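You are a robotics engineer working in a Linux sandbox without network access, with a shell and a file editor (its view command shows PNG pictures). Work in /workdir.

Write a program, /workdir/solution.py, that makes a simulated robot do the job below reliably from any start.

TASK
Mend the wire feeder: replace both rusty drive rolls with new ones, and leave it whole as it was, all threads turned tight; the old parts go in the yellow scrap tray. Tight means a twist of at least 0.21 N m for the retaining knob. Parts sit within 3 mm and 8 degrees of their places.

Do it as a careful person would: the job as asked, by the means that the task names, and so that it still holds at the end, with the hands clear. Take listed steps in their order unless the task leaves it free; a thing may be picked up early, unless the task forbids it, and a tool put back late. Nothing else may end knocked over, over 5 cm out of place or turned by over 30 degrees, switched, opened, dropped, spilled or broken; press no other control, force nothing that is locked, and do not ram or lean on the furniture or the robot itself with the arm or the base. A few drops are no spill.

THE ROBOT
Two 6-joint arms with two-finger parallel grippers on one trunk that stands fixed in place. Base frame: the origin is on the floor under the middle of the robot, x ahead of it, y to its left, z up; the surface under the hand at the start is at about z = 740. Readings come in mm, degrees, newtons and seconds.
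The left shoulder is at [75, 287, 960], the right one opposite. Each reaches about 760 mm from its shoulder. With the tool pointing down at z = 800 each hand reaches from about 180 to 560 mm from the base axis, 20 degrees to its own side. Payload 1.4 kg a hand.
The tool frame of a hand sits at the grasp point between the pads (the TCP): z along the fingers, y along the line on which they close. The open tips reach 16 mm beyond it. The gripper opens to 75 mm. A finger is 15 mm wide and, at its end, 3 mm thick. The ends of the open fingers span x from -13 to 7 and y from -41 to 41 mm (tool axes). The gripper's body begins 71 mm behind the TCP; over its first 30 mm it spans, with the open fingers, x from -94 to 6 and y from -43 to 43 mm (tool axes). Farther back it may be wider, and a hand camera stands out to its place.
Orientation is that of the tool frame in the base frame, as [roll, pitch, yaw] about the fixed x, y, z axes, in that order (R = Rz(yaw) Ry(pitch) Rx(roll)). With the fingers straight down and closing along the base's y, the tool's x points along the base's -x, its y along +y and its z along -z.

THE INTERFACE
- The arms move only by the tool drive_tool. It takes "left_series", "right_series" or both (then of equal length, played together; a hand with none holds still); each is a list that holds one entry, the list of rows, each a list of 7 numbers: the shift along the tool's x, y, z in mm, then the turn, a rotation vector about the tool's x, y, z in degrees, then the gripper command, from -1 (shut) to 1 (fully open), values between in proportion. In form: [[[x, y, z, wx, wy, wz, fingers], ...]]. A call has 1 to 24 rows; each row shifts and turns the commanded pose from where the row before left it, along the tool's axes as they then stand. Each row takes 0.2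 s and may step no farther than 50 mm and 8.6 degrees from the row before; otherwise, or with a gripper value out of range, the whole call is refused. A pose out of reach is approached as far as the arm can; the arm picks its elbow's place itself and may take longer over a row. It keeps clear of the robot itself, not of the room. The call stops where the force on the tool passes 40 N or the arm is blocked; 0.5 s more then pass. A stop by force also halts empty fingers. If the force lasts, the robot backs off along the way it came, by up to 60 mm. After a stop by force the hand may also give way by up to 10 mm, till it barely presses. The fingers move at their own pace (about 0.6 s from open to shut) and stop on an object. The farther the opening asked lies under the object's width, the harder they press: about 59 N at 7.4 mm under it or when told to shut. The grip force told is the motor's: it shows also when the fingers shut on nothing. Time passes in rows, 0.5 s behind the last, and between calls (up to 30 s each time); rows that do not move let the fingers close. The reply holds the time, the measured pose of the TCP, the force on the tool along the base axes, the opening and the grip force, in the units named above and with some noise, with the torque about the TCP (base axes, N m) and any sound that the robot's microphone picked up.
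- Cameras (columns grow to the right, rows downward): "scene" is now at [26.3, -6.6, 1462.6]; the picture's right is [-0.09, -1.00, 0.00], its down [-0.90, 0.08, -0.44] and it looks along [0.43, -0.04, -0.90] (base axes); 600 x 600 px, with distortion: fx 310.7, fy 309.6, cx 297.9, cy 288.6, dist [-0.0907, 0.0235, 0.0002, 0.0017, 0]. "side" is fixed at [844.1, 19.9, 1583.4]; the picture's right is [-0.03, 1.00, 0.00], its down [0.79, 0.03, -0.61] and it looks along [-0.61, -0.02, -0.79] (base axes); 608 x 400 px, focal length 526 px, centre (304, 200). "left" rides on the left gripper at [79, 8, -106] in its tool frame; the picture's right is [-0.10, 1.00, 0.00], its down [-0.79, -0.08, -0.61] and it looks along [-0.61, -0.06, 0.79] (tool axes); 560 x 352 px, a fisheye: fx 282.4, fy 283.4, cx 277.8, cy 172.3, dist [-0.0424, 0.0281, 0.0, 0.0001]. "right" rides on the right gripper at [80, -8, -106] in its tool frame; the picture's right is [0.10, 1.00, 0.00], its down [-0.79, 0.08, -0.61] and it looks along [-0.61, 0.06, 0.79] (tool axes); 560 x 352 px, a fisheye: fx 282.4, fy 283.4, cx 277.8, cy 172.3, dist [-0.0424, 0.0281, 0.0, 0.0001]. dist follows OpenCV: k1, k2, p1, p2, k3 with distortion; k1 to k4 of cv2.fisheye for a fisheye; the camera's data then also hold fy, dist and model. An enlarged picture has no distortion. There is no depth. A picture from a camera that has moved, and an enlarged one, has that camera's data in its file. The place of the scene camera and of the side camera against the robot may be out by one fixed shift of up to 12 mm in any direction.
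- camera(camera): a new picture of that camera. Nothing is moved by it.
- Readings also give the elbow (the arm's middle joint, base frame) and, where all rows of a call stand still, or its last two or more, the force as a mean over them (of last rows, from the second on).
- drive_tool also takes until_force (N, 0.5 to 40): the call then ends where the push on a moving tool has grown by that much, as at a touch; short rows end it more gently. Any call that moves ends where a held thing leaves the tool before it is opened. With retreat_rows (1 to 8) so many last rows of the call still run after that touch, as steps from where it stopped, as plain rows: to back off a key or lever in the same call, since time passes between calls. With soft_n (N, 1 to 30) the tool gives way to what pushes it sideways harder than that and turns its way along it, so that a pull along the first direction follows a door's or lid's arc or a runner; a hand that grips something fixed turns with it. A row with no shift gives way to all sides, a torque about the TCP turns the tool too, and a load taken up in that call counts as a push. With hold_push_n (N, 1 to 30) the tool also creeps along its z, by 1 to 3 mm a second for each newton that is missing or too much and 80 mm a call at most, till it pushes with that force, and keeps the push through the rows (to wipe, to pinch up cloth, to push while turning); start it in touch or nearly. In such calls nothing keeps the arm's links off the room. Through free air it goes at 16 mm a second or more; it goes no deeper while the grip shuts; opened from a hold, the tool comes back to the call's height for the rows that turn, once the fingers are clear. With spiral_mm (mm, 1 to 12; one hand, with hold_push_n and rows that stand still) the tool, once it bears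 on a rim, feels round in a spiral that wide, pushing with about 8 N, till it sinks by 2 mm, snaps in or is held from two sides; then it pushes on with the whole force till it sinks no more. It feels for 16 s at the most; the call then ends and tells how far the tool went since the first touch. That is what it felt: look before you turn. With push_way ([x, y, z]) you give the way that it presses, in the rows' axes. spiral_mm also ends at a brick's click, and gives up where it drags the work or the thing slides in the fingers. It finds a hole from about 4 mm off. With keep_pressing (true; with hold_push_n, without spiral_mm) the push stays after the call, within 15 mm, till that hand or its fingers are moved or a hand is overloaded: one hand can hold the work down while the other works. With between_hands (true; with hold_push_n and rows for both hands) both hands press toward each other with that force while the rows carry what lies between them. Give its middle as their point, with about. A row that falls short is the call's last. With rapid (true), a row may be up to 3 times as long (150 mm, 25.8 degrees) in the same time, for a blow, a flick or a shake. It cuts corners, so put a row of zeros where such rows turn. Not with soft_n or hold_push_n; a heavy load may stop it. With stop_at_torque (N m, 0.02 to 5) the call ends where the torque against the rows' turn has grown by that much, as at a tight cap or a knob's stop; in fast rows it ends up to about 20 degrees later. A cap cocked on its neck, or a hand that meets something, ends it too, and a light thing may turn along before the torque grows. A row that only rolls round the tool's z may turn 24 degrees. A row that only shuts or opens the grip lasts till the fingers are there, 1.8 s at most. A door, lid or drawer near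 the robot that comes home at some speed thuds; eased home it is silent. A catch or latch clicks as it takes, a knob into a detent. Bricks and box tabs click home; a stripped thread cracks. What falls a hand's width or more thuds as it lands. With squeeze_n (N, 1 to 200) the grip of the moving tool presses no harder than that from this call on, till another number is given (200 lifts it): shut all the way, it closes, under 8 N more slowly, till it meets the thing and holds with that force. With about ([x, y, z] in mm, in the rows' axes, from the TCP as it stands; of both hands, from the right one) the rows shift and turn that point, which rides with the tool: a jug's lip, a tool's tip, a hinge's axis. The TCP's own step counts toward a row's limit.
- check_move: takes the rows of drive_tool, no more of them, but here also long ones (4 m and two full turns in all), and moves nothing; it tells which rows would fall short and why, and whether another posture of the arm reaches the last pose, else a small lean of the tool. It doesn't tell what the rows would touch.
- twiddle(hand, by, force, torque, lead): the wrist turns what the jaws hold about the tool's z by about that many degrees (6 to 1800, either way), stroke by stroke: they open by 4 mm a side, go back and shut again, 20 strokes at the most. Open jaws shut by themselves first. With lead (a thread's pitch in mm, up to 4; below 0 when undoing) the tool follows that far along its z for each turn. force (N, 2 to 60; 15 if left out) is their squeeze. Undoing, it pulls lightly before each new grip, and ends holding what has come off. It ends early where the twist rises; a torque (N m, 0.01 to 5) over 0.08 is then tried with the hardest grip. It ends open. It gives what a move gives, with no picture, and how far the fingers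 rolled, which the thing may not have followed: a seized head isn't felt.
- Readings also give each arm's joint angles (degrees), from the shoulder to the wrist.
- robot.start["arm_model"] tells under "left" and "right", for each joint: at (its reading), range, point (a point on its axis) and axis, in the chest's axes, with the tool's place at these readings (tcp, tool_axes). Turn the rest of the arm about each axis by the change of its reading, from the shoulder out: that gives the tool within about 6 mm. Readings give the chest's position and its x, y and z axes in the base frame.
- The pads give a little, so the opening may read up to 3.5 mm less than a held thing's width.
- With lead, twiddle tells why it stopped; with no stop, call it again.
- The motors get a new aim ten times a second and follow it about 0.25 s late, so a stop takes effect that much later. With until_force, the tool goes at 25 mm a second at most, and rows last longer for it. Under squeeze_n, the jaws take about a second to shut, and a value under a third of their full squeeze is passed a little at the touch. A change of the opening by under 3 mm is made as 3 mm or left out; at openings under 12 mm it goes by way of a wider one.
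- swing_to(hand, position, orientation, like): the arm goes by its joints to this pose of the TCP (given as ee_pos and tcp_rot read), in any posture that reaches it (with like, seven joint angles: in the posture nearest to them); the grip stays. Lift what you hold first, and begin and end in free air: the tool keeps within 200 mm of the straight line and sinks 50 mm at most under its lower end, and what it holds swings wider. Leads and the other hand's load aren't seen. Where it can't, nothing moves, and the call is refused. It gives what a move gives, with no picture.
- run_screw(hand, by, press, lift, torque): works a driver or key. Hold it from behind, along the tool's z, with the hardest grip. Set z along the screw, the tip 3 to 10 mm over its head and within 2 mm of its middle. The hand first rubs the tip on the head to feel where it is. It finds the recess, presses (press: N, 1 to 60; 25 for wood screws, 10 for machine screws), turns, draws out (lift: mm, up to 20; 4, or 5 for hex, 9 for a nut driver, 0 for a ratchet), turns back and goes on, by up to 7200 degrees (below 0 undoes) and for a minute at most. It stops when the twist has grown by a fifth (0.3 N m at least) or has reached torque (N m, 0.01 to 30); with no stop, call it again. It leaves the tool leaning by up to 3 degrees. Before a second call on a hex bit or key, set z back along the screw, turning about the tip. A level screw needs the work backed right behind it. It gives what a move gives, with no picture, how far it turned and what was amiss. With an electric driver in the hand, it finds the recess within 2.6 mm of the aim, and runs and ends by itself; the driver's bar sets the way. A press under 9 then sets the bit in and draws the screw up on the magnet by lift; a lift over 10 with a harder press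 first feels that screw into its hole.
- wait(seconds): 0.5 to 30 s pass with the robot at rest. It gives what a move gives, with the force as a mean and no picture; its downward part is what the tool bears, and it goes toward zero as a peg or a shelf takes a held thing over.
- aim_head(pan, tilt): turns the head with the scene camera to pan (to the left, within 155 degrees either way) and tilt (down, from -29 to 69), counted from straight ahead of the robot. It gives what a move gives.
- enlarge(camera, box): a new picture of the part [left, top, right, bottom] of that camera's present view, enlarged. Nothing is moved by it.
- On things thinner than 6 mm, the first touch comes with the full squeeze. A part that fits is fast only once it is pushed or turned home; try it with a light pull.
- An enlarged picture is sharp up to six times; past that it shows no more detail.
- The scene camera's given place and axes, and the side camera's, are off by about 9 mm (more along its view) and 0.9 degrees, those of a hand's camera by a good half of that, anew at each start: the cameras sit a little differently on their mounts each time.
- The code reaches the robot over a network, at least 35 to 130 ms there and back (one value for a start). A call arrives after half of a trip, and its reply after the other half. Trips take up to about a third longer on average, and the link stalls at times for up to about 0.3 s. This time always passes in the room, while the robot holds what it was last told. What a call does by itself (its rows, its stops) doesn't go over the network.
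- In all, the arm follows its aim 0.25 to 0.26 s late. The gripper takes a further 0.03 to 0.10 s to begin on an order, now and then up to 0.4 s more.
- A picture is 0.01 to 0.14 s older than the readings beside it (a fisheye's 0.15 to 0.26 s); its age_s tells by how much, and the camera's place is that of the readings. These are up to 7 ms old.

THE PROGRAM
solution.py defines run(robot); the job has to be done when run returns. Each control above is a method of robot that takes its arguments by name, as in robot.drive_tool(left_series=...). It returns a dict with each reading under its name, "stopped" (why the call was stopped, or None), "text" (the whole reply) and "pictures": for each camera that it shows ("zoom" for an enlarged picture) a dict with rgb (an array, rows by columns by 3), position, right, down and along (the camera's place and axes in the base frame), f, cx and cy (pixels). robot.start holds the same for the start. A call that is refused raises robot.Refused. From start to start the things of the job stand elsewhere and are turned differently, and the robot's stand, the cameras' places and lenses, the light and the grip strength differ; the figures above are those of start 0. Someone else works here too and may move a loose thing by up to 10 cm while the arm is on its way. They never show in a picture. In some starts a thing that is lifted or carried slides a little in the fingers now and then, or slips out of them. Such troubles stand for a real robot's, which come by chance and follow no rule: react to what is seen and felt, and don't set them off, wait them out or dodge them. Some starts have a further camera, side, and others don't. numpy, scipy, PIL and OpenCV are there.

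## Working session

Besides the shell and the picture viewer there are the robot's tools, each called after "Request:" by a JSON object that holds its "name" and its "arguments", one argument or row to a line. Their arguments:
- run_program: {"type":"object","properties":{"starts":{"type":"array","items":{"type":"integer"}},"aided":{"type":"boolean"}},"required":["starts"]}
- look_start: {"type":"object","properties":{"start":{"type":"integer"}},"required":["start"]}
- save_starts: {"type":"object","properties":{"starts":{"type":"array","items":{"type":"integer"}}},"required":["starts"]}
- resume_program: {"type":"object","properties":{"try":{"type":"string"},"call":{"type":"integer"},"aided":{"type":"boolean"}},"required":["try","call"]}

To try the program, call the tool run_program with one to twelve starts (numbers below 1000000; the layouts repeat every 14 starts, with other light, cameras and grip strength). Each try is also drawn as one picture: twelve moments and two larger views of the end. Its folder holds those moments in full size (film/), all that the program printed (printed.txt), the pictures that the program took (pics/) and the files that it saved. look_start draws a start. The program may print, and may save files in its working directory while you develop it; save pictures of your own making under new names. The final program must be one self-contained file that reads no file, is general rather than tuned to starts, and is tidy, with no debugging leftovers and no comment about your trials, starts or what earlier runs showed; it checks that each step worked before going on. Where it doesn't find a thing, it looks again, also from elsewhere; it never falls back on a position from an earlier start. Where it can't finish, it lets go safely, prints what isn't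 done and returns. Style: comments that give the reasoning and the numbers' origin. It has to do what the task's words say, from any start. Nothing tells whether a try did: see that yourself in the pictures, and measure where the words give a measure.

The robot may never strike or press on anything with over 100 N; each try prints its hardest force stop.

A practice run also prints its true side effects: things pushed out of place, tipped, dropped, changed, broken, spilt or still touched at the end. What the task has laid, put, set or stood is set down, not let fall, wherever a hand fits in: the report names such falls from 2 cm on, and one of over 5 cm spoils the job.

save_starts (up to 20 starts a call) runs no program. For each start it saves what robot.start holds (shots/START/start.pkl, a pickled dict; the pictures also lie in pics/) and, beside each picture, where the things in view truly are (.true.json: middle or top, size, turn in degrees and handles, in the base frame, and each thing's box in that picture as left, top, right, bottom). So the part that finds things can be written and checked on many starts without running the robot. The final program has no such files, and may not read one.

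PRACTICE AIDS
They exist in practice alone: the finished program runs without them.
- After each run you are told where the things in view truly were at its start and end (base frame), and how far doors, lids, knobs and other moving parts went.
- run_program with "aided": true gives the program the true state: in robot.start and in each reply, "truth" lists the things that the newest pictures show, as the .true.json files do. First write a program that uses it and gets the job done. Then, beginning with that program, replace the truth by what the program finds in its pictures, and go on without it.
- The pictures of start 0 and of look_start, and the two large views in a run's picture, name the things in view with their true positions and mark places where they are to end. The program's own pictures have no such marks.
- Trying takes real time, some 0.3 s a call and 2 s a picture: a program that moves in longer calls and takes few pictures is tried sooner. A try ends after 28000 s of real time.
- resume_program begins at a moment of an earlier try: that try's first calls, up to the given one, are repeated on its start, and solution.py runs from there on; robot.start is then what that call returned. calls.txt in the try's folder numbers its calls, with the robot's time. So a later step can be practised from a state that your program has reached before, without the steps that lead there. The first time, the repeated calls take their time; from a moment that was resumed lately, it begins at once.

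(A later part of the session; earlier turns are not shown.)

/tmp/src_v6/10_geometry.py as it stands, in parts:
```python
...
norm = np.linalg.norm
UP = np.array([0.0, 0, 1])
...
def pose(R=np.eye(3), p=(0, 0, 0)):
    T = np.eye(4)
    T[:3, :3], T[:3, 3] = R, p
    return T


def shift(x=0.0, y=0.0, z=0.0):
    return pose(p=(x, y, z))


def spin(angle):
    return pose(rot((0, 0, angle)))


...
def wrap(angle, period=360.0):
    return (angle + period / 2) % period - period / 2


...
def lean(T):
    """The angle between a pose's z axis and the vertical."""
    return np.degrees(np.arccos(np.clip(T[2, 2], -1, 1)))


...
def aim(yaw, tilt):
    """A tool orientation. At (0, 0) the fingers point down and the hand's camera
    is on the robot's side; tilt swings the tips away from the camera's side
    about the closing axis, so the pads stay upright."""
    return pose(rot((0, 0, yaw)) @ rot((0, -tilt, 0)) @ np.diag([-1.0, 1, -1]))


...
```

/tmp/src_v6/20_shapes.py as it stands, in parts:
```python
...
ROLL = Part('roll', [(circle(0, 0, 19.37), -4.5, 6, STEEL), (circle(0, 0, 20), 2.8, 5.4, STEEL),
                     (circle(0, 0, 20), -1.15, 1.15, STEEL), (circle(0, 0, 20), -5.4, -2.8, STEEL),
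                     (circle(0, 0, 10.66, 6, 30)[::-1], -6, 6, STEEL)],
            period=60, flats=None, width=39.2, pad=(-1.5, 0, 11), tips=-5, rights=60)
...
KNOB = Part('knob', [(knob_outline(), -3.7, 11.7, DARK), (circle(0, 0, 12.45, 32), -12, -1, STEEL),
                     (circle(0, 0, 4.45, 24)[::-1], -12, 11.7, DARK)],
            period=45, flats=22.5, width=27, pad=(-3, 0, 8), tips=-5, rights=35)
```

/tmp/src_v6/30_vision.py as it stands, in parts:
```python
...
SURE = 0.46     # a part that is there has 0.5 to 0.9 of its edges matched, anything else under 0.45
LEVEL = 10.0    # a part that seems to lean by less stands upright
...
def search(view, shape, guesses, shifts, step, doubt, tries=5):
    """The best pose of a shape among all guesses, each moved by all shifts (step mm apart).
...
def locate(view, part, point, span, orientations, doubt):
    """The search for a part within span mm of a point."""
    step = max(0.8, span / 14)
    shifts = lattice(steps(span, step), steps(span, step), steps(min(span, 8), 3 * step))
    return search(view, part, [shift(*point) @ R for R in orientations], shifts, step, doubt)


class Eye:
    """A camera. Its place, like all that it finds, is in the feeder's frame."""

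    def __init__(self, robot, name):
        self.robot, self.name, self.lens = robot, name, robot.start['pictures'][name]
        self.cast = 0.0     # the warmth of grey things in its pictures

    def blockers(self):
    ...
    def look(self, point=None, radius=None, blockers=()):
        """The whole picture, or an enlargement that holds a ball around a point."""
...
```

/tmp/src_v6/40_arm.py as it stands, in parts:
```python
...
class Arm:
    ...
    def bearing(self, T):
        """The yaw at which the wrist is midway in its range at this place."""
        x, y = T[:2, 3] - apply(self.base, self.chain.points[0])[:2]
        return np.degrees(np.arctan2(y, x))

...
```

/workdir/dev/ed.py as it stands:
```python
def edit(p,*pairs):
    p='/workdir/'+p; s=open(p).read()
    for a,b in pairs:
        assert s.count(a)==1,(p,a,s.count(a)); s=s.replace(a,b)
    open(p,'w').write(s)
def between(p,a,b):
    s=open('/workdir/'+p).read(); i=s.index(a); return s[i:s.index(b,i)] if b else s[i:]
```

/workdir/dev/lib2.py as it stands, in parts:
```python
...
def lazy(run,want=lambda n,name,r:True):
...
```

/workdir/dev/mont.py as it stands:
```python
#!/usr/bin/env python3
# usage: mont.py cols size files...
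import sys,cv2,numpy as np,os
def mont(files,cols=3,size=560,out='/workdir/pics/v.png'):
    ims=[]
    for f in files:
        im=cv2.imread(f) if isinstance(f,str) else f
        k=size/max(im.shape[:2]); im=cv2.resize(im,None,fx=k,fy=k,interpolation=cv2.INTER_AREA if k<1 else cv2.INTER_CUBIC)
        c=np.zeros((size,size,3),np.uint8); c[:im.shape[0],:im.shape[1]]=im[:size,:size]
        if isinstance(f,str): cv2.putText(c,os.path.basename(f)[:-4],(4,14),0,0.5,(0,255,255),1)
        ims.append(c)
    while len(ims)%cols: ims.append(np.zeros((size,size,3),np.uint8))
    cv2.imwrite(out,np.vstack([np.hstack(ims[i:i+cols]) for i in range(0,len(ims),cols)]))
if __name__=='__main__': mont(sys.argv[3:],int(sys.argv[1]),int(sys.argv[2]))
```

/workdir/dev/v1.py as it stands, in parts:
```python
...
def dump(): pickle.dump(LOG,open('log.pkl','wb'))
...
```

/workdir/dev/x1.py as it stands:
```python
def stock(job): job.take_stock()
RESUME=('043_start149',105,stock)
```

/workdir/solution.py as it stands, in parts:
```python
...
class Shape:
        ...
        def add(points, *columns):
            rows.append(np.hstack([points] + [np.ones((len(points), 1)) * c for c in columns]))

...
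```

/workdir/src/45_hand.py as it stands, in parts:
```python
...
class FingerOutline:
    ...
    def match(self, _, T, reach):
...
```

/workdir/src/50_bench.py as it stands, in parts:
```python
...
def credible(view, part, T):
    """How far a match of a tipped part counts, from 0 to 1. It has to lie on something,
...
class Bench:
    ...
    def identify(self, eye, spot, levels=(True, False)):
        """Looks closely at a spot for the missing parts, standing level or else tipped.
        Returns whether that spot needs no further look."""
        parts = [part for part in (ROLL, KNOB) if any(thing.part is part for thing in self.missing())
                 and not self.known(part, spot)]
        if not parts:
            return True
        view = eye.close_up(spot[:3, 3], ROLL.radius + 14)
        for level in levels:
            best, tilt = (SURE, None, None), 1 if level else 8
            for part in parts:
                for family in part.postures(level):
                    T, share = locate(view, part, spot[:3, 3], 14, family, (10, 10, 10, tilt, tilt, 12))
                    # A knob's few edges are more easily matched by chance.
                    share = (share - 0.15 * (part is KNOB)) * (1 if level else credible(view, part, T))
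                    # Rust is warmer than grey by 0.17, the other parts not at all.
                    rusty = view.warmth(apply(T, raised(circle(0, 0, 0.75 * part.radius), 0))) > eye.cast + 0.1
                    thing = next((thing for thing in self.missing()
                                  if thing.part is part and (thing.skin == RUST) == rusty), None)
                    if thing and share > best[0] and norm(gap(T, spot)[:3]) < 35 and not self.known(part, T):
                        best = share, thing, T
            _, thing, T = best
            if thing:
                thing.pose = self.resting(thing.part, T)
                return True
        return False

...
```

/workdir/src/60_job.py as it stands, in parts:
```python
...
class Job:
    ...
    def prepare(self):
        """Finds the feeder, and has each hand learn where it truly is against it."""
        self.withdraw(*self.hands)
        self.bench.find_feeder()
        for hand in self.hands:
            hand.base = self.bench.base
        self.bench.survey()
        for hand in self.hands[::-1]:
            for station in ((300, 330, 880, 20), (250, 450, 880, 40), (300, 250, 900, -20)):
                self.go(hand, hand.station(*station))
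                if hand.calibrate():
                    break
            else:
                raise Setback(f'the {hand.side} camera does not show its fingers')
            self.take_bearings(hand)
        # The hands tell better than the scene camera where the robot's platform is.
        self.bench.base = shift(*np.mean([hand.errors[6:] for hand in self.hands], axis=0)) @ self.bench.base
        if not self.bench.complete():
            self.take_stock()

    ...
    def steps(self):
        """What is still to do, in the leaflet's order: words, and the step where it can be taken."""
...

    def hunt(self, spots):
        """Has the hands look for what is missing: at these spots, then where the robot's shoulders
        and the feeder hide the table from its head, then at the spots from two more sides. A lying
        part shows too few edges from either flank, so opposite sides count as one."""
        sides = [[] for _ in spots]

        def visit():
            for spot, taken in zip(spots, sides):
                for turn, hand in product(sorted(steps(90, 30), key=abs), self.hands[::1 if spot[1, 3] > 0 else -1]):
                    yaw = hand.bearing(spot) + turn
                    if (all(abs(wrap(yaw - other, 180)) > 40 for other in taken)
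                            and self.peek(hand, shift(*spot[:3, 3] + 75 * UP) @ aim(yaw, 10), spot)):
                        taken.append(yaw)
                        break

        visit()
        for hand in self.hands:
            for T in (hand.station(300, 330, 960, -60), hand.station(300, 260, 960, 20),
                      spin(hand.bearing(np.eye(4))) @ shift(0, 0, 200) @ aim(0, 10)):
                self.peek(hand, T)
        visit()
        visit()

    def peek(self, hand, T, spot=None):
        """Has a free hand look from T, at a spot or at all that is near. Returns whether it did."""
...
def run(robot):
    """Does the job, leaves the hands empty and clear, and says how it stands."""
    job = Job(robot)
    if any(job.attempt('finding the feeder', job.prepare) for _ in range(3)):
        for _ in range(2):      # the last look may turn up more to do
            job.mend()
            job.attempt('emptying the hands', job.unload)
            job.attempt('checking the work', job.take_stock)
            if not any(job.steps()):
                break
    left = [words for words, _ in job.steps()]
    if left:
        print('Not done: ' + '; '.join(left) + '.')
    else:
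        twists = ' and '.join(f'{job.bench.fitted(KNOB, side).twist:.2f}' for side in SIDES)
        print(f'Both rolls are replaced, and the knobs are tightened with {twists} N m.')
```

```bash
cd /workdir && cat > dev/t52.py <<'EOF'
exec(open('/workdir/dev/lib2.py').read())
import re
MID={0:(395,0),1:(445,0),2:(495,0),3:(445,50),4:(495,100),5:(395,50),6:(445,100),7:(345,-50),8:(345,0),9:(345,100),10:(395,100),11:(445,-100),12:(445,0),13:(445,-100)}
def truths(run):
    out=[];n=0
    mid=np.array([*MID[int(run.split('start')[1])%14],740])
    for l in open(f'/workdir/runs/{run}/log.txt'):
        m=re.match(r'\[(\d+) ',l)
        if m: n=int(m[1])
        if l.startswith('TRUTH'):
            out.append((n,[('knob' if 'knob' in a else 'roll',np.array(eval(b))-mid,int(t)) for a,b,t in re.findall(r'(drive roll|retaining knob) (\[[^\]]*\]) y[-\d.]+ t(\d+)',l)]))
    return out
def polishC(view,shape,T,share,doubt):
    R=pose(T[:3,:3])
    r=locate(view,shape,T[:3,3],4,[spin(w)@R@spin(a) for w in (-8,-4,0,4,8) for a in steps(shape.period/2,7.5)[1:]],doubt)
    return max([r,(T,share)],key=lambda r:r[1])
rows=[]
for run in sys.argv[1:]:
  tr=truths(run)
  for S in lazy(run,lambda n,name,r: r[1]>.3 and LEVEL<lean(r[0])<180-LEVEL):
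    n,view,shape,a,r=S
    if len(a[0])!=48: continue
    t=next((t for m,t in tr if m>=n),tr[-1][1])
    T,s=polishC(view,shape,*r,a[3])
    def sc(T,s): return (s-.15*(shape is KNOB))*credible(view,shape,T)
    def ok(T):
        L=lean(T)
        return any(k==shape.name and norm((p-T[:3,3])[:2])<9 and (abs(tl-L)<12 or shape is ROLL and abs(180-tl-L)<12) for k,p,tl in t)
    def near(T): return min([(round(norm((p-T[:3,3])[:2])),k,tl) for k,p,tl in t])
    rows.append((run,n,shape.name,sc(*r),ok(r[0]),sc(T,s),ok(T),np.round(T[:3,3]).tolist(),round(lean(T)),near(T)))
pickle.dump(rows,open(f'/tmp/pol_{sys.argv[1]}.pkl','wb'))
EOF
(timeout 560 python3 dev/t52.py 043_start149 043_start142 043_start151 &  timeout 560 python3 dev/t52.py 043_start147 043_start144; wait); ls -la /tmp/pol_* runs/043*/searches.pkl
```

```text
-rw-r--r-- 1 agent agent     43168 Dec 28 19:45 /tmp/pol_043_start147.pkl
-rw-r--r-- 1 agent agent     36331 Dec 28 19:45 /tmp/pol_043_start149.pkl
-rw-r--r-- 1 agent agent 831090110 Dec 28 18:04 runs/043_start140/searches.pkl
-rw-r--r-- 1 agent agent  21097588 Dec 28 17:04 runs/043_start142/searches.pkl
-rw-r--r-- 1 agent agent 672899888 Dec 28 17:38 runs/043_start144/searches.pkl
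-rw-r--r-- 1 agent agent  24281727 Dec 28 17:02 runs/043_start147/searches.pkl
-rw-r--r-- 1 agent agent 481143817 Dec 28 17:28 runs/043_start149/searches.pkl
-rw-r--r-- 1 agent agent  31693745 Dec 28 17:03 runs/043_start151/searches.pkl
```

```bash
cd /workdir && python3 - <<'EOF'
import pickle,glob,numpy as np
rows=sum((pickle.load(open(f,'rb')) for f in glob.glob('/tmp/pol_*')),[])
print(len(rows))
for name in ('knob','roll'):
    R=[r for r in rows if r[2]==name]
    print(name,len(R))
    print(' true before',sorted(round(r[3],2) for r in R if r[6]))
    print(' true after ',sorted(round(r[5],2) for r in R if r[6]))
    print(' false before top',sorted((round(r[3],2) for r in R if not r[4]),reverse=True)[:25])
    print(' false after top ',sorted((round(r[5],2) for r in R if not r[6]),reverse=True)[:25])
    for r in R:
        if not r[6] and r[5]>.44: print('   ',r[0],r[1],round(r[3],2),round(r[5],2),r[7:])
EOF
```

```text
873
knob 873
 true before [np.float64(0.0), np.float64(0.0), np.float64(0.0), np.float64(0.0), np.float64(0.27), np.float64(0.44), np.float64(0.54)]
 true after  [np.float64(0.0), np.float64(0.0), np.float64(0.59), np.float64(0.6), np.float64(0.63), np.float64(0.63), np.float64(0.64)]
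 false before top [np.float64(0.36), np.float64(0.35), np.float64(0.34), np.float64(0.34), np.float64(0.32), np.float64(0.31), np.float64(0.31), np.float64(0.31), np.float64(0.3), np.float64(0.3), np.float64(0.3), np.float64(0.3), np.float64(0.3), np.float64(0.3), np.float64(0.3), np.float64(0.29), np.float64(0.29), np.float64(0.29), np.float64(0.29), np.float64(0.29), np.float64(0.29), np.float64(0.28), np.float64(0.28), np.float64(0.28), np.float64(0.28)]
 false after top  [np.float64(0.4), np.float64(0.37), np.float64(0.36), np.float64(0.34), np.float64(0.34), np.float64(0.33), np.float64(0.33), np.float64(0.32), np.float64(0.32), np.float64(0.32), np.float64(0.32), np.float64(0.31), np.float64(0.31), np.float64(0.31), np.float64(0.31), np.float64(0.31), np.float64(0.31), np.float64(0.3), np.float64(0.3), np.float64(0.3), np.float64(0.3), np.float64(0.3), np.float64(0.3), np.float64(0.3), np.float64(0.3)]
roll 0
 true before []
 true after  []
 false before top []
 false after top  []
```

```bash
cd /workdir && (timeout 570 python3 dev/t52.py 043_start140 &  timeout 570 python3 dev/t52.py 044_start140 037_start122 038_start118 039_start124 036_start133; wait); python3 - <<'EOF'
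import pickle,glob,numpy as np
rows=sum((pickle.load(open(f,'rb')) for f in glob.glob('/tmp/pol_*')),[])
print(len(rows))
for name in ('knob','roll'):
    R=[r for r in rows if r[2]==name]
    print(name,len(R))
    print(' true before/after',[(round(float(r[3]),2),round(float(r[5]),2)) for r in R if r[6]])
    print(' false before top',sorted((round(float(r[3]),2) for r in R if not r[4]),reverse=True)[:25])
    print(' false after top ',sorted((round(float(r[5]),2) for r in R if not r[6]),reverse=True)[:25])
    k=0
    for r in R:
        if not r[6] and r[5]>.44 and k<25: k+=1; print('   ',r[0],r[1],round(r[3],2),round(r[5],2),r[7:])
EOF
```

```text
941
knob 881
 true before/after [(0.44, 0.6), (0.0, 0.0), (0.0, 0.63), (0.0, 0.59), (0.27, 0.63), (0.0, 0.0), (0.54, 0.64), (0.65, 0.65)]
 false before top [0.36, 0.35, 0.34, 0.34, 0.32, 0.31, 0.31, 0.31, 0.3, 0.3, 0.3, 0.3, 0.3, 0.3, 0.3, 0.29, 0.29, 0.29, 0.29, 0.29, 0.29, 0.28, 0.28, 0.28, 0.28]
 false after top  [0.4, 0.37, 0.36, 0.34, 0.34, 0.33, 0.33, 0.32, 0.32, 0.32, 0.32, 0.31, 0.31, 0.31, 0.31, 0.31, 0.31, 0.3, 0.3, 0.3, 0.3, 0.3, 0.3, 0.3, 0.3]
roll 60
 true before/after [(0.78, 0.79), (0.84, 0.84)]
 false before top [0.32, 0.32, 0.32, 0.32, 0.31, 0.31, 0.31, 0.31, 0.31, 0.3, 0.3, 0.3, 0.3, 0.3, 0.3, 0.0, 0.0, 0.0, 0.0, 0.0, 0.0, 0.0, 0.0, 0.0, 0.0]
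 false after top  [0.32, 0.32, 0.32, 0.32, 0.32, 0.31, 0.31, 0.31, 0.31, 0.31, 0.31, 0.3, 0.3, 0.3, 0.3, 0.0, 0.0, 0.0, 0.0, 0.0, 0.0, 0.0, 0.0, 0.0, 0.0]
```

```bash
cd /workdir && python3 - <<'EOF'
import sys; sys.path.insert(0,'dev')
from ed import *
edit('src/30_vision.py',('''    return search(view, part, [shift(*point) @ R for R in orientations], shifts, step, doubt)

''','''    return search(view, part, [shift(*point) @ R for R in orientations], shifts, step, doubt)


def polish(view, part, T, share, doubt):
    """The finer search round a near miss: a tipped part's postures are too many to try them all so finely."""
    orientations = [spin(way) @ pose(T[:3, :3]) @ spin(turn)
                    for way in steps(8, 4) for turn in steps(part.period / 2, 7.5)[1:]]
    return max((T, share), locate(view, part, T[:3, 3], 4, orientations, doubt), key=lambda result: result[1])

'''))
edit('src/50_bench.py',('''            best, tilt = (SURE, None, None), 1 if level else 8
''','''            best, tilt = (SURE, None, None), 1 if level else 8
            doubt = (10, 10, 10, tilt, tilt, 12)
'''),('''                    T, share = locate(view, part, spot[:3, 3], 14, family, (10, 10, 10, tilt, tilt, 12))
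''','''                    T, share = locate(view, part, spot[:3, 3], 14, family, doubt)
                    if not level and share > 0.3:
                        T, share = polish(view, part, T, share, doubt)
'''))
old=between('src/60_job.py','    def hunt(self, spots):','        visit()\n        for hand')
edit('src/60_job.py',(old,'''    def hunt(self, spots):
        """Has the hands look for what is missing: at these spots, then where the robot's shoulders
        and the feeder hide the table from its head, then twice more at the spots, from new sides
        where that can be. A lying part shows few edges from either flank, so opposite sides count as one."""
        sides = [[] for _ in spots]

        def visit():
            for spot, taken in zip(spots, sides):
                looks = [(hand, hand.bearing(spot) + turn) for turn in sorted(steps(90, 30), key=abs)
                         for hand in self.hands[::1 if spot[1, 3] > 0 else -1]]
                looks.sort(key=lambda look: sum(abs(wrap(look[1] - yaw, 180)) < 40 for yaw in taken))
                for hand, yaw in looks:
                    if self.peek(hand, shift(*spot[:3, 3] + 75 * UP) @ aim(yaw, 10), spot):
                        taken.append(yaw)
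                        break

'''),('for _ in range(2):      # the last look','for _ in range(3):      # the last look'))
EOF
dev/mk.sh dev/hooks2.py dev/main.py dev/x1.py
```

```text
2128 lines
```

Request:
{"name": "resume_program", "arguments": {
  "try": "043_start149",
  "call": 105,
  "aided": true
}}

```text
start 149: the program ran to its end; ended at 841 s after 396 calls; force stops 0; side effects: none; picture: runs/046_start149/film.png
truly, at the start (base frame, mm): drive roll middle [387.0, 270.0, 746.0], turned 171.0 degrees; drive roll middle [251.0, 384.0, 746.0], turned 38.0 degrees; retaining knob middle [345.0, 134.0, 835.0], turned -90.0 degrees; retaining knob middle [345.0, 66.0, 835.0], turned -90.0 degrees; rusty drive roll middle [345.0, 134.0, 817.0], turned -90.0 degrees; rusty drive roll middle [345.0, 66.0, 817.0], turned -90.0 degrees; feeder scrap top [246.0, -158.0, 744.0], turned -83.0 degrees; yellow scrap tray middle [246.0, -158.0, 755.0], turned -83.0 degrees; wire feeder leaflet middle [582.0, 7.0, 873.0], turned -105.0 degrees
truly, at the end (base frame, mm): drive roll middle [345.0, 66.0, 817.0], turned 30.0 degrees; drive roll middle [345.0, 134.0, 817.0], turned -90.0 degrees; retaining knob middle [345.0, 134.0, 835.0], turned -92.0 degrees; retaining knob middle [255.0, 65.0, 754.0], turned -141.0 degrees; rusty drive roll middle [244.0, -126.0, 750.0], turned -114.0 degrees; rusty drive roll middle [252.0, -189.0, 750.0], turned -54.0 degrees; feeder scrap top [246.0, -158.0, 744.0], turned -83.0 degrees; yellow scrap tray middle [246.0, -158.0, 755.0], turned -83.0 degrees; wire feeder leaflet middle [582.0, 7.0, 873.0], turned -105.0 degrees
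Setback in picking up a fallen knob: no hand can get at the knob.
Setback in picking up a fallen knob: no hand can get at the knob.
Setback in picking up a fallen knob: no hand can get at the knob.
Setback in picking up a fallen knob: no hand can get at the knob.
Setback in picking up a fallen knob: no hand can get at the knob.
Setback in picking up a fallen knob: no hand can get at the knob.
Not done: picking up a fallen knob; fitting the right knob.
```

```bash
cd /workdir && rm -f runs/043_start14[049]/searches.pkl runs/045_start149/searches.pkl; dev/mk.sh && rm -rf /tmp/src_v7 && cp -r src /tmp/src_v7 && awk 'length>120{print FILENAME": "FNR}' solution.py; python3 - <<'EOF'
import ast,re,collections
s=open('/workdir/solution.py').read(); t=ast.parse(s)
words=collections.Counter(re.findall(r'\w+',re.sub(r'#.*','',s)))
names=set()
for n in ast.walk(t):
    if isinstance(n,(ast.FunctionDef,ast.ClassDef)): names.add(n.name)
    if isinstance(n,ast.Name) and isinstance(n.ctx,ast.Store): names.add(n.id)
    if isinstance(n,ast.Attribute) and isinstance(n.ctx,ast.Store): names.add(n.attr)
    if isinstance(n,ast.alias): names.add(n.asname or n.name)
print('used once:',[n for n in names if words[n]<2])
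print([l for l in s.splitlines() if re.search(r'open\(|truth|pickle|trial|debug|\bruns?\b|start \d',l)])
EOF
sed -n 1,141p solution.py; cat src/40_arm.py
```

```text
1952 lines
used once: ['run']
['        # An edge is hidden if its line of sight runs through the part.', "# the feeder's frame: the origin is on the table, midway under the two shafts; x runs", '# ---------------------------------------------------------------- what a hand may run into', 'def run(robot):']
"""Mends the wire feeder: knobs off, rusty rolls into the scrap tray, new rolls on, knobs tight.

A roll has 0.4 mm of play on its shaft, while the arms' readings are out by millimetres
and degrees. So the bolted-down feeder serves as the measure of everything: a model of its
edges, matched in a hand's camera, tells where that hand truly is, and the same camera
tells where a part stands and how it sits between the fingers.

The program keeps a list of the six parts and their places, and always takes the first
step that this list leaves to do. Each step checks its own outcome; after a setback (a
part was moved, or slipped) the table is surveyed anew and the work goes on from there.
"""

from collections import Counter
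from contextlib import suppress
from functools import partial
from itertools import chain, islice, product

import cv2
import numpy as np

inv = np.linalg.inv
norm = np.linalg.norm
UP = np.array([0.0, 0, 1])


class Setback(Exception):
    """A step didn't work out; the job takes stock and goes on from what it then sees."""


class OutOfReach(Setback):
    """No grasp serves both where a thing is and where it is to go."""


# ---------------------------------------------------------------- geometry
# Poses are 4 x 4 matrices; lengths are in mm and angles in degrees.

def rot(vector):
    return cv2.Rodrigues(np.radians(np.asarray(vector, float)))[0]


def rotvec(R):
    return np.degrees(cv2.Rodrigues(np.ascontiguousarray(R))[0].ravel())


def pose(R=np.eye(3), p=(0, 0, 0)):
    T = np.eye(4)
    T[:3, :3], T[:3, 3] = R, p
    return T


def shift(x=0.0, y=0.0, z=0.0):
    return pose(p=(x, y, z))


def spin(angle):
    return pose(rot((0, 0, angle)))


def tipped(way, angle):
    """An orientation whose z axis leans by angle toward the heading way."""
    return spin(way) @ pose(rot((0, angle, 0)))


def squared(axes, origin):
    """The pose with these three axes, whose figures come rounded."""
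    U, _, Vt = np.linalg.svd(np.array(axes, float).T)
    return pose(U @ Vt, origin)


def apply(T, points):
    return np.asarray(points, float) @ T[:3, :3].T + T[:3, 3]


def gap(A, B):
    """The shift and the turn, in base axes, that take pose A to pose B."""
    return np.r_[B[:3, 3] - A[:3, 3], rotvec(B[:3, :3] @ A[:3, :3].T)]


def nudged(T, step):
    """The inverse of gap: T, shifted and turned about its own origin."""
    return pose(rot(step[3:]) @ T[:3, :3], T[:3, 3] + step[:3])


def wrap(angle, period=360.0):
    return (angle + period / 2) % period - period / 2


def heading(T):
    return np.degrees(np.arctan2(T[1, 0], T[0, 0]))


def lean(T):
    """The angle between a pose's z axis and the vertical."""
    return np.degrees(np.arccos(np.clip(T[2, 2], -1, 1)))


def upright(T):
    return shift(*T[:3, 3]) @ spin(heading(T))


def line(A, B):
    """Poses at most 25 mm apart on the straight way from A to B."""
    step = gap(A, B)
    n = int(norm(step[:3]) / 25) + 1
    return [nudged(A, step * (i + 1) / n) for i in range(n)]


def aim(yaw, tilt):
    """A tool orientation. At (0, 0) the fingers point down and the hand's camera
    is on the robot's side; tilt swings the tips away from the camera's side
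    about the closing axis, so the pads stay upright."""
    return pose(rot((0, 0, yaw)) @ rot((0, -tilt, 0)) @ np.diag([-1.0, 1, -1]))


def tilt_of(T):
    return np.degrees(np.arcsin(-T[2, 0]))


def circle(x, y, radius, n=48, phase=0.0):
    a = np.radians(phase) + np.arange(n) * 2 * np.pi / n
    return np.c_[x + radius * np.cos(a), y + radius * np.sin(a)]


def rect(x0, x1, y0, y1):
    y0, y1 = sorted((y0, y1))
    return np.array([[x0, y0], [x1, y0], [x1, y1], [x0, y1]], float)


def steps(span, step):
    """Values step apart from -span to span, with 0 among them."""
    return np.arange(-(span // step), span // step + 1) * float(step)


def lattice(x=(0,), y=(0,), z=(0,)):
    return np.stack(np.meshgrid(x, y, z, indexing='ij'), -1).reshape(-1, 3).astype(float)


def raised(outline, z):
    return np.c_[outline, np.full(len(outline), float(z))]


# ---------------------------------------------------------------- the arms

TRAVEL_Z = 145.0    # the tool's height on long ways: the finger tips then pass 22 mm over a fitted knob
SAG = 12.0          # how far a moving hand may be under its way; the task speaks of a centimetre


class Chain:
    """One arm's kinematics, from the model that the robot gives at the start."""

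    JOINTS = [0, 1, 3, 4, 5, 6]     # the third of the seven readings never moves

    def __init__(self, start, side):
        model, chest = start['arm_model'][side], np.array(start['chest position'])
        self.at, limits, points, axes = (
            np.array(model[key], float)[self.JOINTS] for key in ('at', 'range', 'point', 'axis'))
        self.points = points + chest
        self.axes = axes / norm(axes, axis=1)[:, None]
        self.low, self.high = limits.T
        self.tool = squared(model['tool_axes'], model['tcp'] + chest)
        # The elbow's reading with the arm stretched out. Near it the joints have to
        # race for a small move of the tool, and overshoot, so it is never sent there.
        upper, lower = np.diff(self.points[1:4, ::2], axis=0)
        self.straight = self.at[2] - np.degrees(np.arccos(upper @ lower / norm(upper) / norm(lower)))
        self.low[2] = self.straight + 14

    def forward(self, q):
        """The tool's pose, and how it changes per degree of each joint."""
        R, p, axes, points = np.eye(3), np.zeros(3), [], []
        for axis, point, angle in zip(self.axes, self.points, q - self.at):
            axes.append(R @ axis)
            points.append(R @ point + p)
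            R = R @ rot(axis * angle)
            p = points[-1] - R @ point
        T = pose(R, p) @ self.tool
        return T, np.c_[np.radians(np.cross(axes, T[:3, 3] - points)), axes].T

    def inverse(self, T, q, low=-np.inf, high=np.inf):
        """The joints for pose T, near q. Where a joint is at low or high, the
        position is kept and the orientation gives way."""
        q, weight = np.array(q, float), np.array([1, 1, 1, .3, .3, .3])
        for _ in range(40):
            F, J = self.forward(q)
            J, miss = J * weight[:, None], gap(F, T) * weight
            step = np.linalg.solve(J.T @ J + 1e-4 * np.eye(6), J.T @ miss)
            ended = ((q <= low) & (step < 0)) | ((q >= high) & (step > 0))
            if ended.any():
                J[:, ended] = 0
                step = np.linalg.solve(J.T @ J + 1e-4 * np.eye(6), J.T @ miss)
            size = abs(step).max()
            q = np.clip(q + step * min(1, 20 / max(size, 1e-9)), low, high)
            if size < 0.01:
                break
        return q

    def seed(self, T):
        """Joints to start the search from: the arm faces the pose, half
        stretched, and the last joint makes up the yaw."""
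        x, y = T[:2, 3] - self.points[0, :2]
        bearing = np.degrees(np.arctan2(y, x))
        yaw = np.degrees(np.arctan2(-T[0, 1], T[1, 1]))
        first, last = self.axes[0] @ UP, -self.axes[5] @ self.tool[:3, 2]     # the arms are mirrored
        return np.clip([first * bearing, 40, 90, 50, 90, last * wrap(yaw - bearing)], self.low, self.high)


class Arm:
    """An arm that is told where its tool is truly to go.

    The joints read up to some degrees wrong. Each look at the feeder tells where
    the hand truly is, and a Kalman filter puts that down to six joint offsets
    and a shift of the arm's foot, so that it carries over to other postures.
    """

    # A joint rests this many degrees short of its command (measured by
    # reversing each joint in small steps).
    STICTION = np.array([.22, .65, .35, .2, .28, .28])

    def __init__(self, robot, side):
        self.robot, self.side = robot, side
        self.chain = Chain(robot.start, side)
        self.base = shift(z=-TABLE_Z)   # the robot's base in the feeder's frame, once that is found
        self.errors = np.zeros(9)
        self.doubt = np.diag([1.0, 1, 1, 2, 2, 2, 12, 12, 5]) ** 2
        self.rest = np.zeros(6)         # what the latest look left unexplained
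        self.opening = 75.0             # as commanded
        self.barred = []                # poses at which the robot's own body was in the way
        self.take(robot.start)
        self.command = self.reading

    def take(self, reply):
        def value(name):
            return np.array(reply[f'{self.side}_{name}'], float)
        roll, pitch, yaw = value('tcp_rot')
        self.reading = pose(rot((0, 0, yaw)) @ rot((0, pitch, 0)) @ rot((roll, 0, 0)), value('ee_pos'))
        self.q = self.chain.inverse(self.reading, value('joint angles')[Chain.JOINTS])
        self.told = {key: value(name).tolist() for key, name in (
            ('position', 'ee_pos'), ('orientation', 'tcp_rot'), ('like', 'joint angles'))}
        self.force, self.torque = value('ft_force'), value('ft_torque')
        self.width = float(value('width'))

    def modelled(self, q):
        return shift(*self.errors[6:]) @ self.base @ self.chain.forward(q + self.errors[:6])[0]

    def placed(self, q):
        """Where the tool truly is when the joints read q."""
        return nudged(self.modelled(q), self.rest)

    @property
    def now(self):
        return self.placed(self.q)

    def learn(self, T):
        """Takes in that the tool has been seen to be at T."""
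        self.doubt += np.diag([.05] * 6 + [.3] * 3) ** 2
        J = self.chain.forward(self.q + self.errors[:6])[1]
        H = np.c_[np.kron(np.eye(2), self.base[:3, :3]) @ J, np.eye(6)[:, :3]]
        gain = self.doubt @ H.T @ inv(H @ self.doubt @ H.T + np.diag([.8] * 3 + [.25] * 3) ** 2)
        self.errors += gain @ gap(self.modelled(self.q), T)
        self.doubt -= gain @ H @ self.doubt
        self.rest = gap(self.modelled(self.q), T)

    def joints(self, T, near=None):
        """The readings at which the tool is truly at T, or as near as it gets."""
        T = inv(self.base) @ shift(*-self.errors[6:]) @ nudged(T, -self.rest)
        q, offsets = self.chain.seed(T) if near is None else near, self.errors[:6]
        # 2 degrees are kept from each end, for the friction lead.
        return self.chain.inverse(T, q + offsets, self.chain.low + offsets + 2, self.chain.high + offsets - 2) - offsets

    def reaches(self, T, bend=0, slack=0.5):
        """Whether the tool gets to T with the elbow still bent by so many degrees."""
        if (norm(T[:3, 3] - apply(self.base, self.chain.points[1])) > 700
                or any(norm(gap(T, P)[:3]) < 30 and norm(gap(T, P)[3:]) < 18 for P in self.barred)):
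            return False
        q = self.joints(T)
        return q[2] + self.errors[2] > self.chain.straight + bend and abs(gap(self.placed(q), T)).max() < slack

    def works_at(self, T, bend=35):
        """Whether the tool gets to T, and can also rise from it."""
        return self.reaches(T, bend) and self.reaches(shift(z=22) @ T, slack=2.5)

    def send(self, steps, **options):
        """Plays (joints, opening) pairs as rows; None for the joints stands still."""
        for first in range(0, len(steps), 24):
            rows = []
            for q, self.opening in steps[first:first + 24]:
                row = np.zeros(6)
                if q is not None:
                    # The robot rounds a row to 0.1; unless that is followed
                    # here, its command and ours drift apart.
                    D = inv(self.command) @ self.chain.forward(q)[0]
                    row = np.r_[D[:3, 3], rotvec(D[:3, :3])].round(1)
                    self.command = self.command @ pose(rot(row[3:]), row[:3])
                rows.append([*row.tolist(), float(np.clip(self.opening / 37.5 - 1, -1, 1))])
            reply = self.robot.drive_tool(**{self.side + '_series': [rows]}, **options)
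            self.take(reply)
            if reply['stopped']:
                self.give_up(reply['stopped'])
            if 'out of reach' in reply['text']:
                if "robot's body" in reply['text']:
                    self.barred += [self.now, self.placed(self.chain.inverse(self.command, self.q))]
                self.give_up('a row was out of reach')

    def give_up(self, why):
        """Rows are steps from the robot's command, which isn't known once some have
        been left out. A swing to where the tool already is makes it known again."""
        self.command = self.reading
        with suppress(self.robot.Refused):
            self.take(self.robot.swing_to(hand=self.side, **self.told))
        raise Setback(f'the {self.side} hand did not get through ({why})')

    def rows(self, way, pace, turn, lead=True):
        """Joint commands through the joint positions of way, at most pace mm
        and turn degrees apart, each ahead by the friction it will meet."""
        out, last, ahead = [], self.chain.inverse(self.command, self.q), np.zeros(6)
        before = self.q
        for q in way:
            if lead:
                ahead = np.clip(ahead + (q - before) / 0.3, -1, 1)
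            goal, before = q + ahead * self.STICTION, q
            poses = [self.chain.forward(last + (goal - last) * t)[0] for t in np.linspace(0, 1, 7)]
            gaps = np.array([gap(A, B) for A, B in zip(poses, poses[1:])])
            n = int(6 * max(norm(gaps[:, :3], axis=1).max() / pace, norm(gaps[:, 3:], axis=1).max() / turn)) + 1
            out += [last + (goal - last) * (i + 1) / n for i in range(n)]
            last = goal
        return out

    def through(self, poses, q=None):
        way = [self.q if q is None else q]
        for T in poses:
            way.append(self.joints(T, way[-1]))
        return way[1:]

    def move(self, T, pace=30, opening=None):
        """A straight move, for short ways."""
        self.play(self.rows(self.through(line(self.now, T)), pace, 8) + [None], opening)

    def travel(self, T, opening=None, rooms=(), load=None):
        """A long way: up, across, and down to T. The way across is straight, or bowed as far
        as it takes to be free in one of the rooms. load is the points of what the fingers hold."""
        A, B = (shift(z=max(0, TRAVEL_Z - P[2, 3])) @ P for P in (self.now, T))
        step, turn = gap(A, B)[:3], self.joints(T) - self.q
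        pace = 35 if load is None else 22
        shares = np.linspace(0, 1, int(max(norm(step) / (0.85 * pace), abs(turn).max() / 15)) + 2)

        shoulder = apply(self.base, self.chain.points[0])[:2]
        nearest = min(200, *(norm(P[:2, 3] - shoulder) for P in (A, B)))

        def across(bow):
            for share in shares:
                place = shift(*(A[:3, 3] + share * step + np.sin(np.pi * share) * np.array(bow)))
                # Within some 170 mm of the shoulder, the hand's camera would meet the arm's foot.
                out = place[:2, 3] - shoulder
                place[:2, 3] = shoulder + out * max(1, nearest / norm(out))
                # The wrist goes evenly from one posture to the other, so it stays in its range.
                P = self.placed(self.q + share * turn)
                yield place @ spin(self.bearing(place) - self.bearing(P)) @ pose(P[:3, :3])

        points = finger_points(self.width if opening is None else opening)
        ways = [list(across((x, 0, z))) for z in (0, 50) for x in (0, -40, 40, -80, -120)]
        free = (way for room in rooms for way in ways if all(room.headroom(P, points) > SAG for P in way[1:-1]))
        way = next(free, None) if rooms else ways[0]
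        if way is None:
            raise Setback(f'the {self.side} hand has no free way')
        if load is not None:
            way = self.lowered(way, T, rooms[0], np.vstack([points, load]))
        way = line(self.now, way[0]) + way[1:] + line(way[-1], T)
        self.play(self.rows(self.through(way), pace, 8) + [None] * 3, opening)
        if norm(gap(self.now, T)[:3]) > 20:
            self.give_up('it was held up on its way')

    def lowered(self, way, T, room, points):
        """The way to T as low as is safe, so that a part that slips doesn't fall far. It
        still clears the tray's rim everywhere, for the tray may have been moved."""
        spare = [min(room.headroom(P, points), apply(P, points)[:, 2].min() - TRAY_RIM) - SAG - 5 for P in way]
        # The arm cuts corners, so each pose is also high enough for its neighbours.
        spare = [min(spare[max(i - 1, 0):i + 2]) for i in range(len(way))]
        for end, P in ((0, self.now), (-1, T)):
            spare[end] = min(spare[end], way[end][2, 3] - P[2, 3])
        return [shift(z=-max(sink, 0)) @ P for sink, P in zip(spare, way)]

    def station(self, x, y, z, yaw):
        """A pose in the robot's base frame, given for the left arm and mirrored for the right."""
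        sign = 1 if self.side == 'left' else -1
        return self.base @ shift(x, sign * y, z) @ aim(sign * yaw, 0)

    def bearing(self, T):
        """The yaw at which the wrist is midway in its range at this place."""
        x, y = T[:2, 3] - apply(self.base, self.chain.points[0])[:2]
        return np.degrees(np.arctan2(y, x))

    def play(self, rows, opening=None, **options):
        opening = self.opening if opening is None else opening
        self.send([(q, opening) for q in rows], **options)

    def grip(self, opening):
        self.play([None, None], opening)

    def relax(self):
        """Sends the arm to where it is, which takes off whatever it presses with."""
        self.play(self.rows([self.q], 30, 8, lead=False) + [None])

    def settle(self, T, within=0.5, height=1.0):
        """Creeps to T against the joints' friction; a joint that hasn't
        budged gets a little more each time."""
        more = np.zeros(6)
        for _ in range(8):
            miss = gap(self.now, T)
            if norm(miss[:2]) < within and abs(miss[2]) < height and norm(miss[3:]) < 1:
                return True
            before, step = self.q, self.joints(T, self.q) - self.q
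            way = np.sign(step) * (abs(step) > 0.06)
            more = np.where(more * way > 0, more, 0)
            self.play(self.rows([before + step + 0.85 * way * self.STICTION + more], 30, 8, lead=False))
            more = np.where(abs(self.q - before) < 0.05, more + 0.1 * way, 0)
        return False
```

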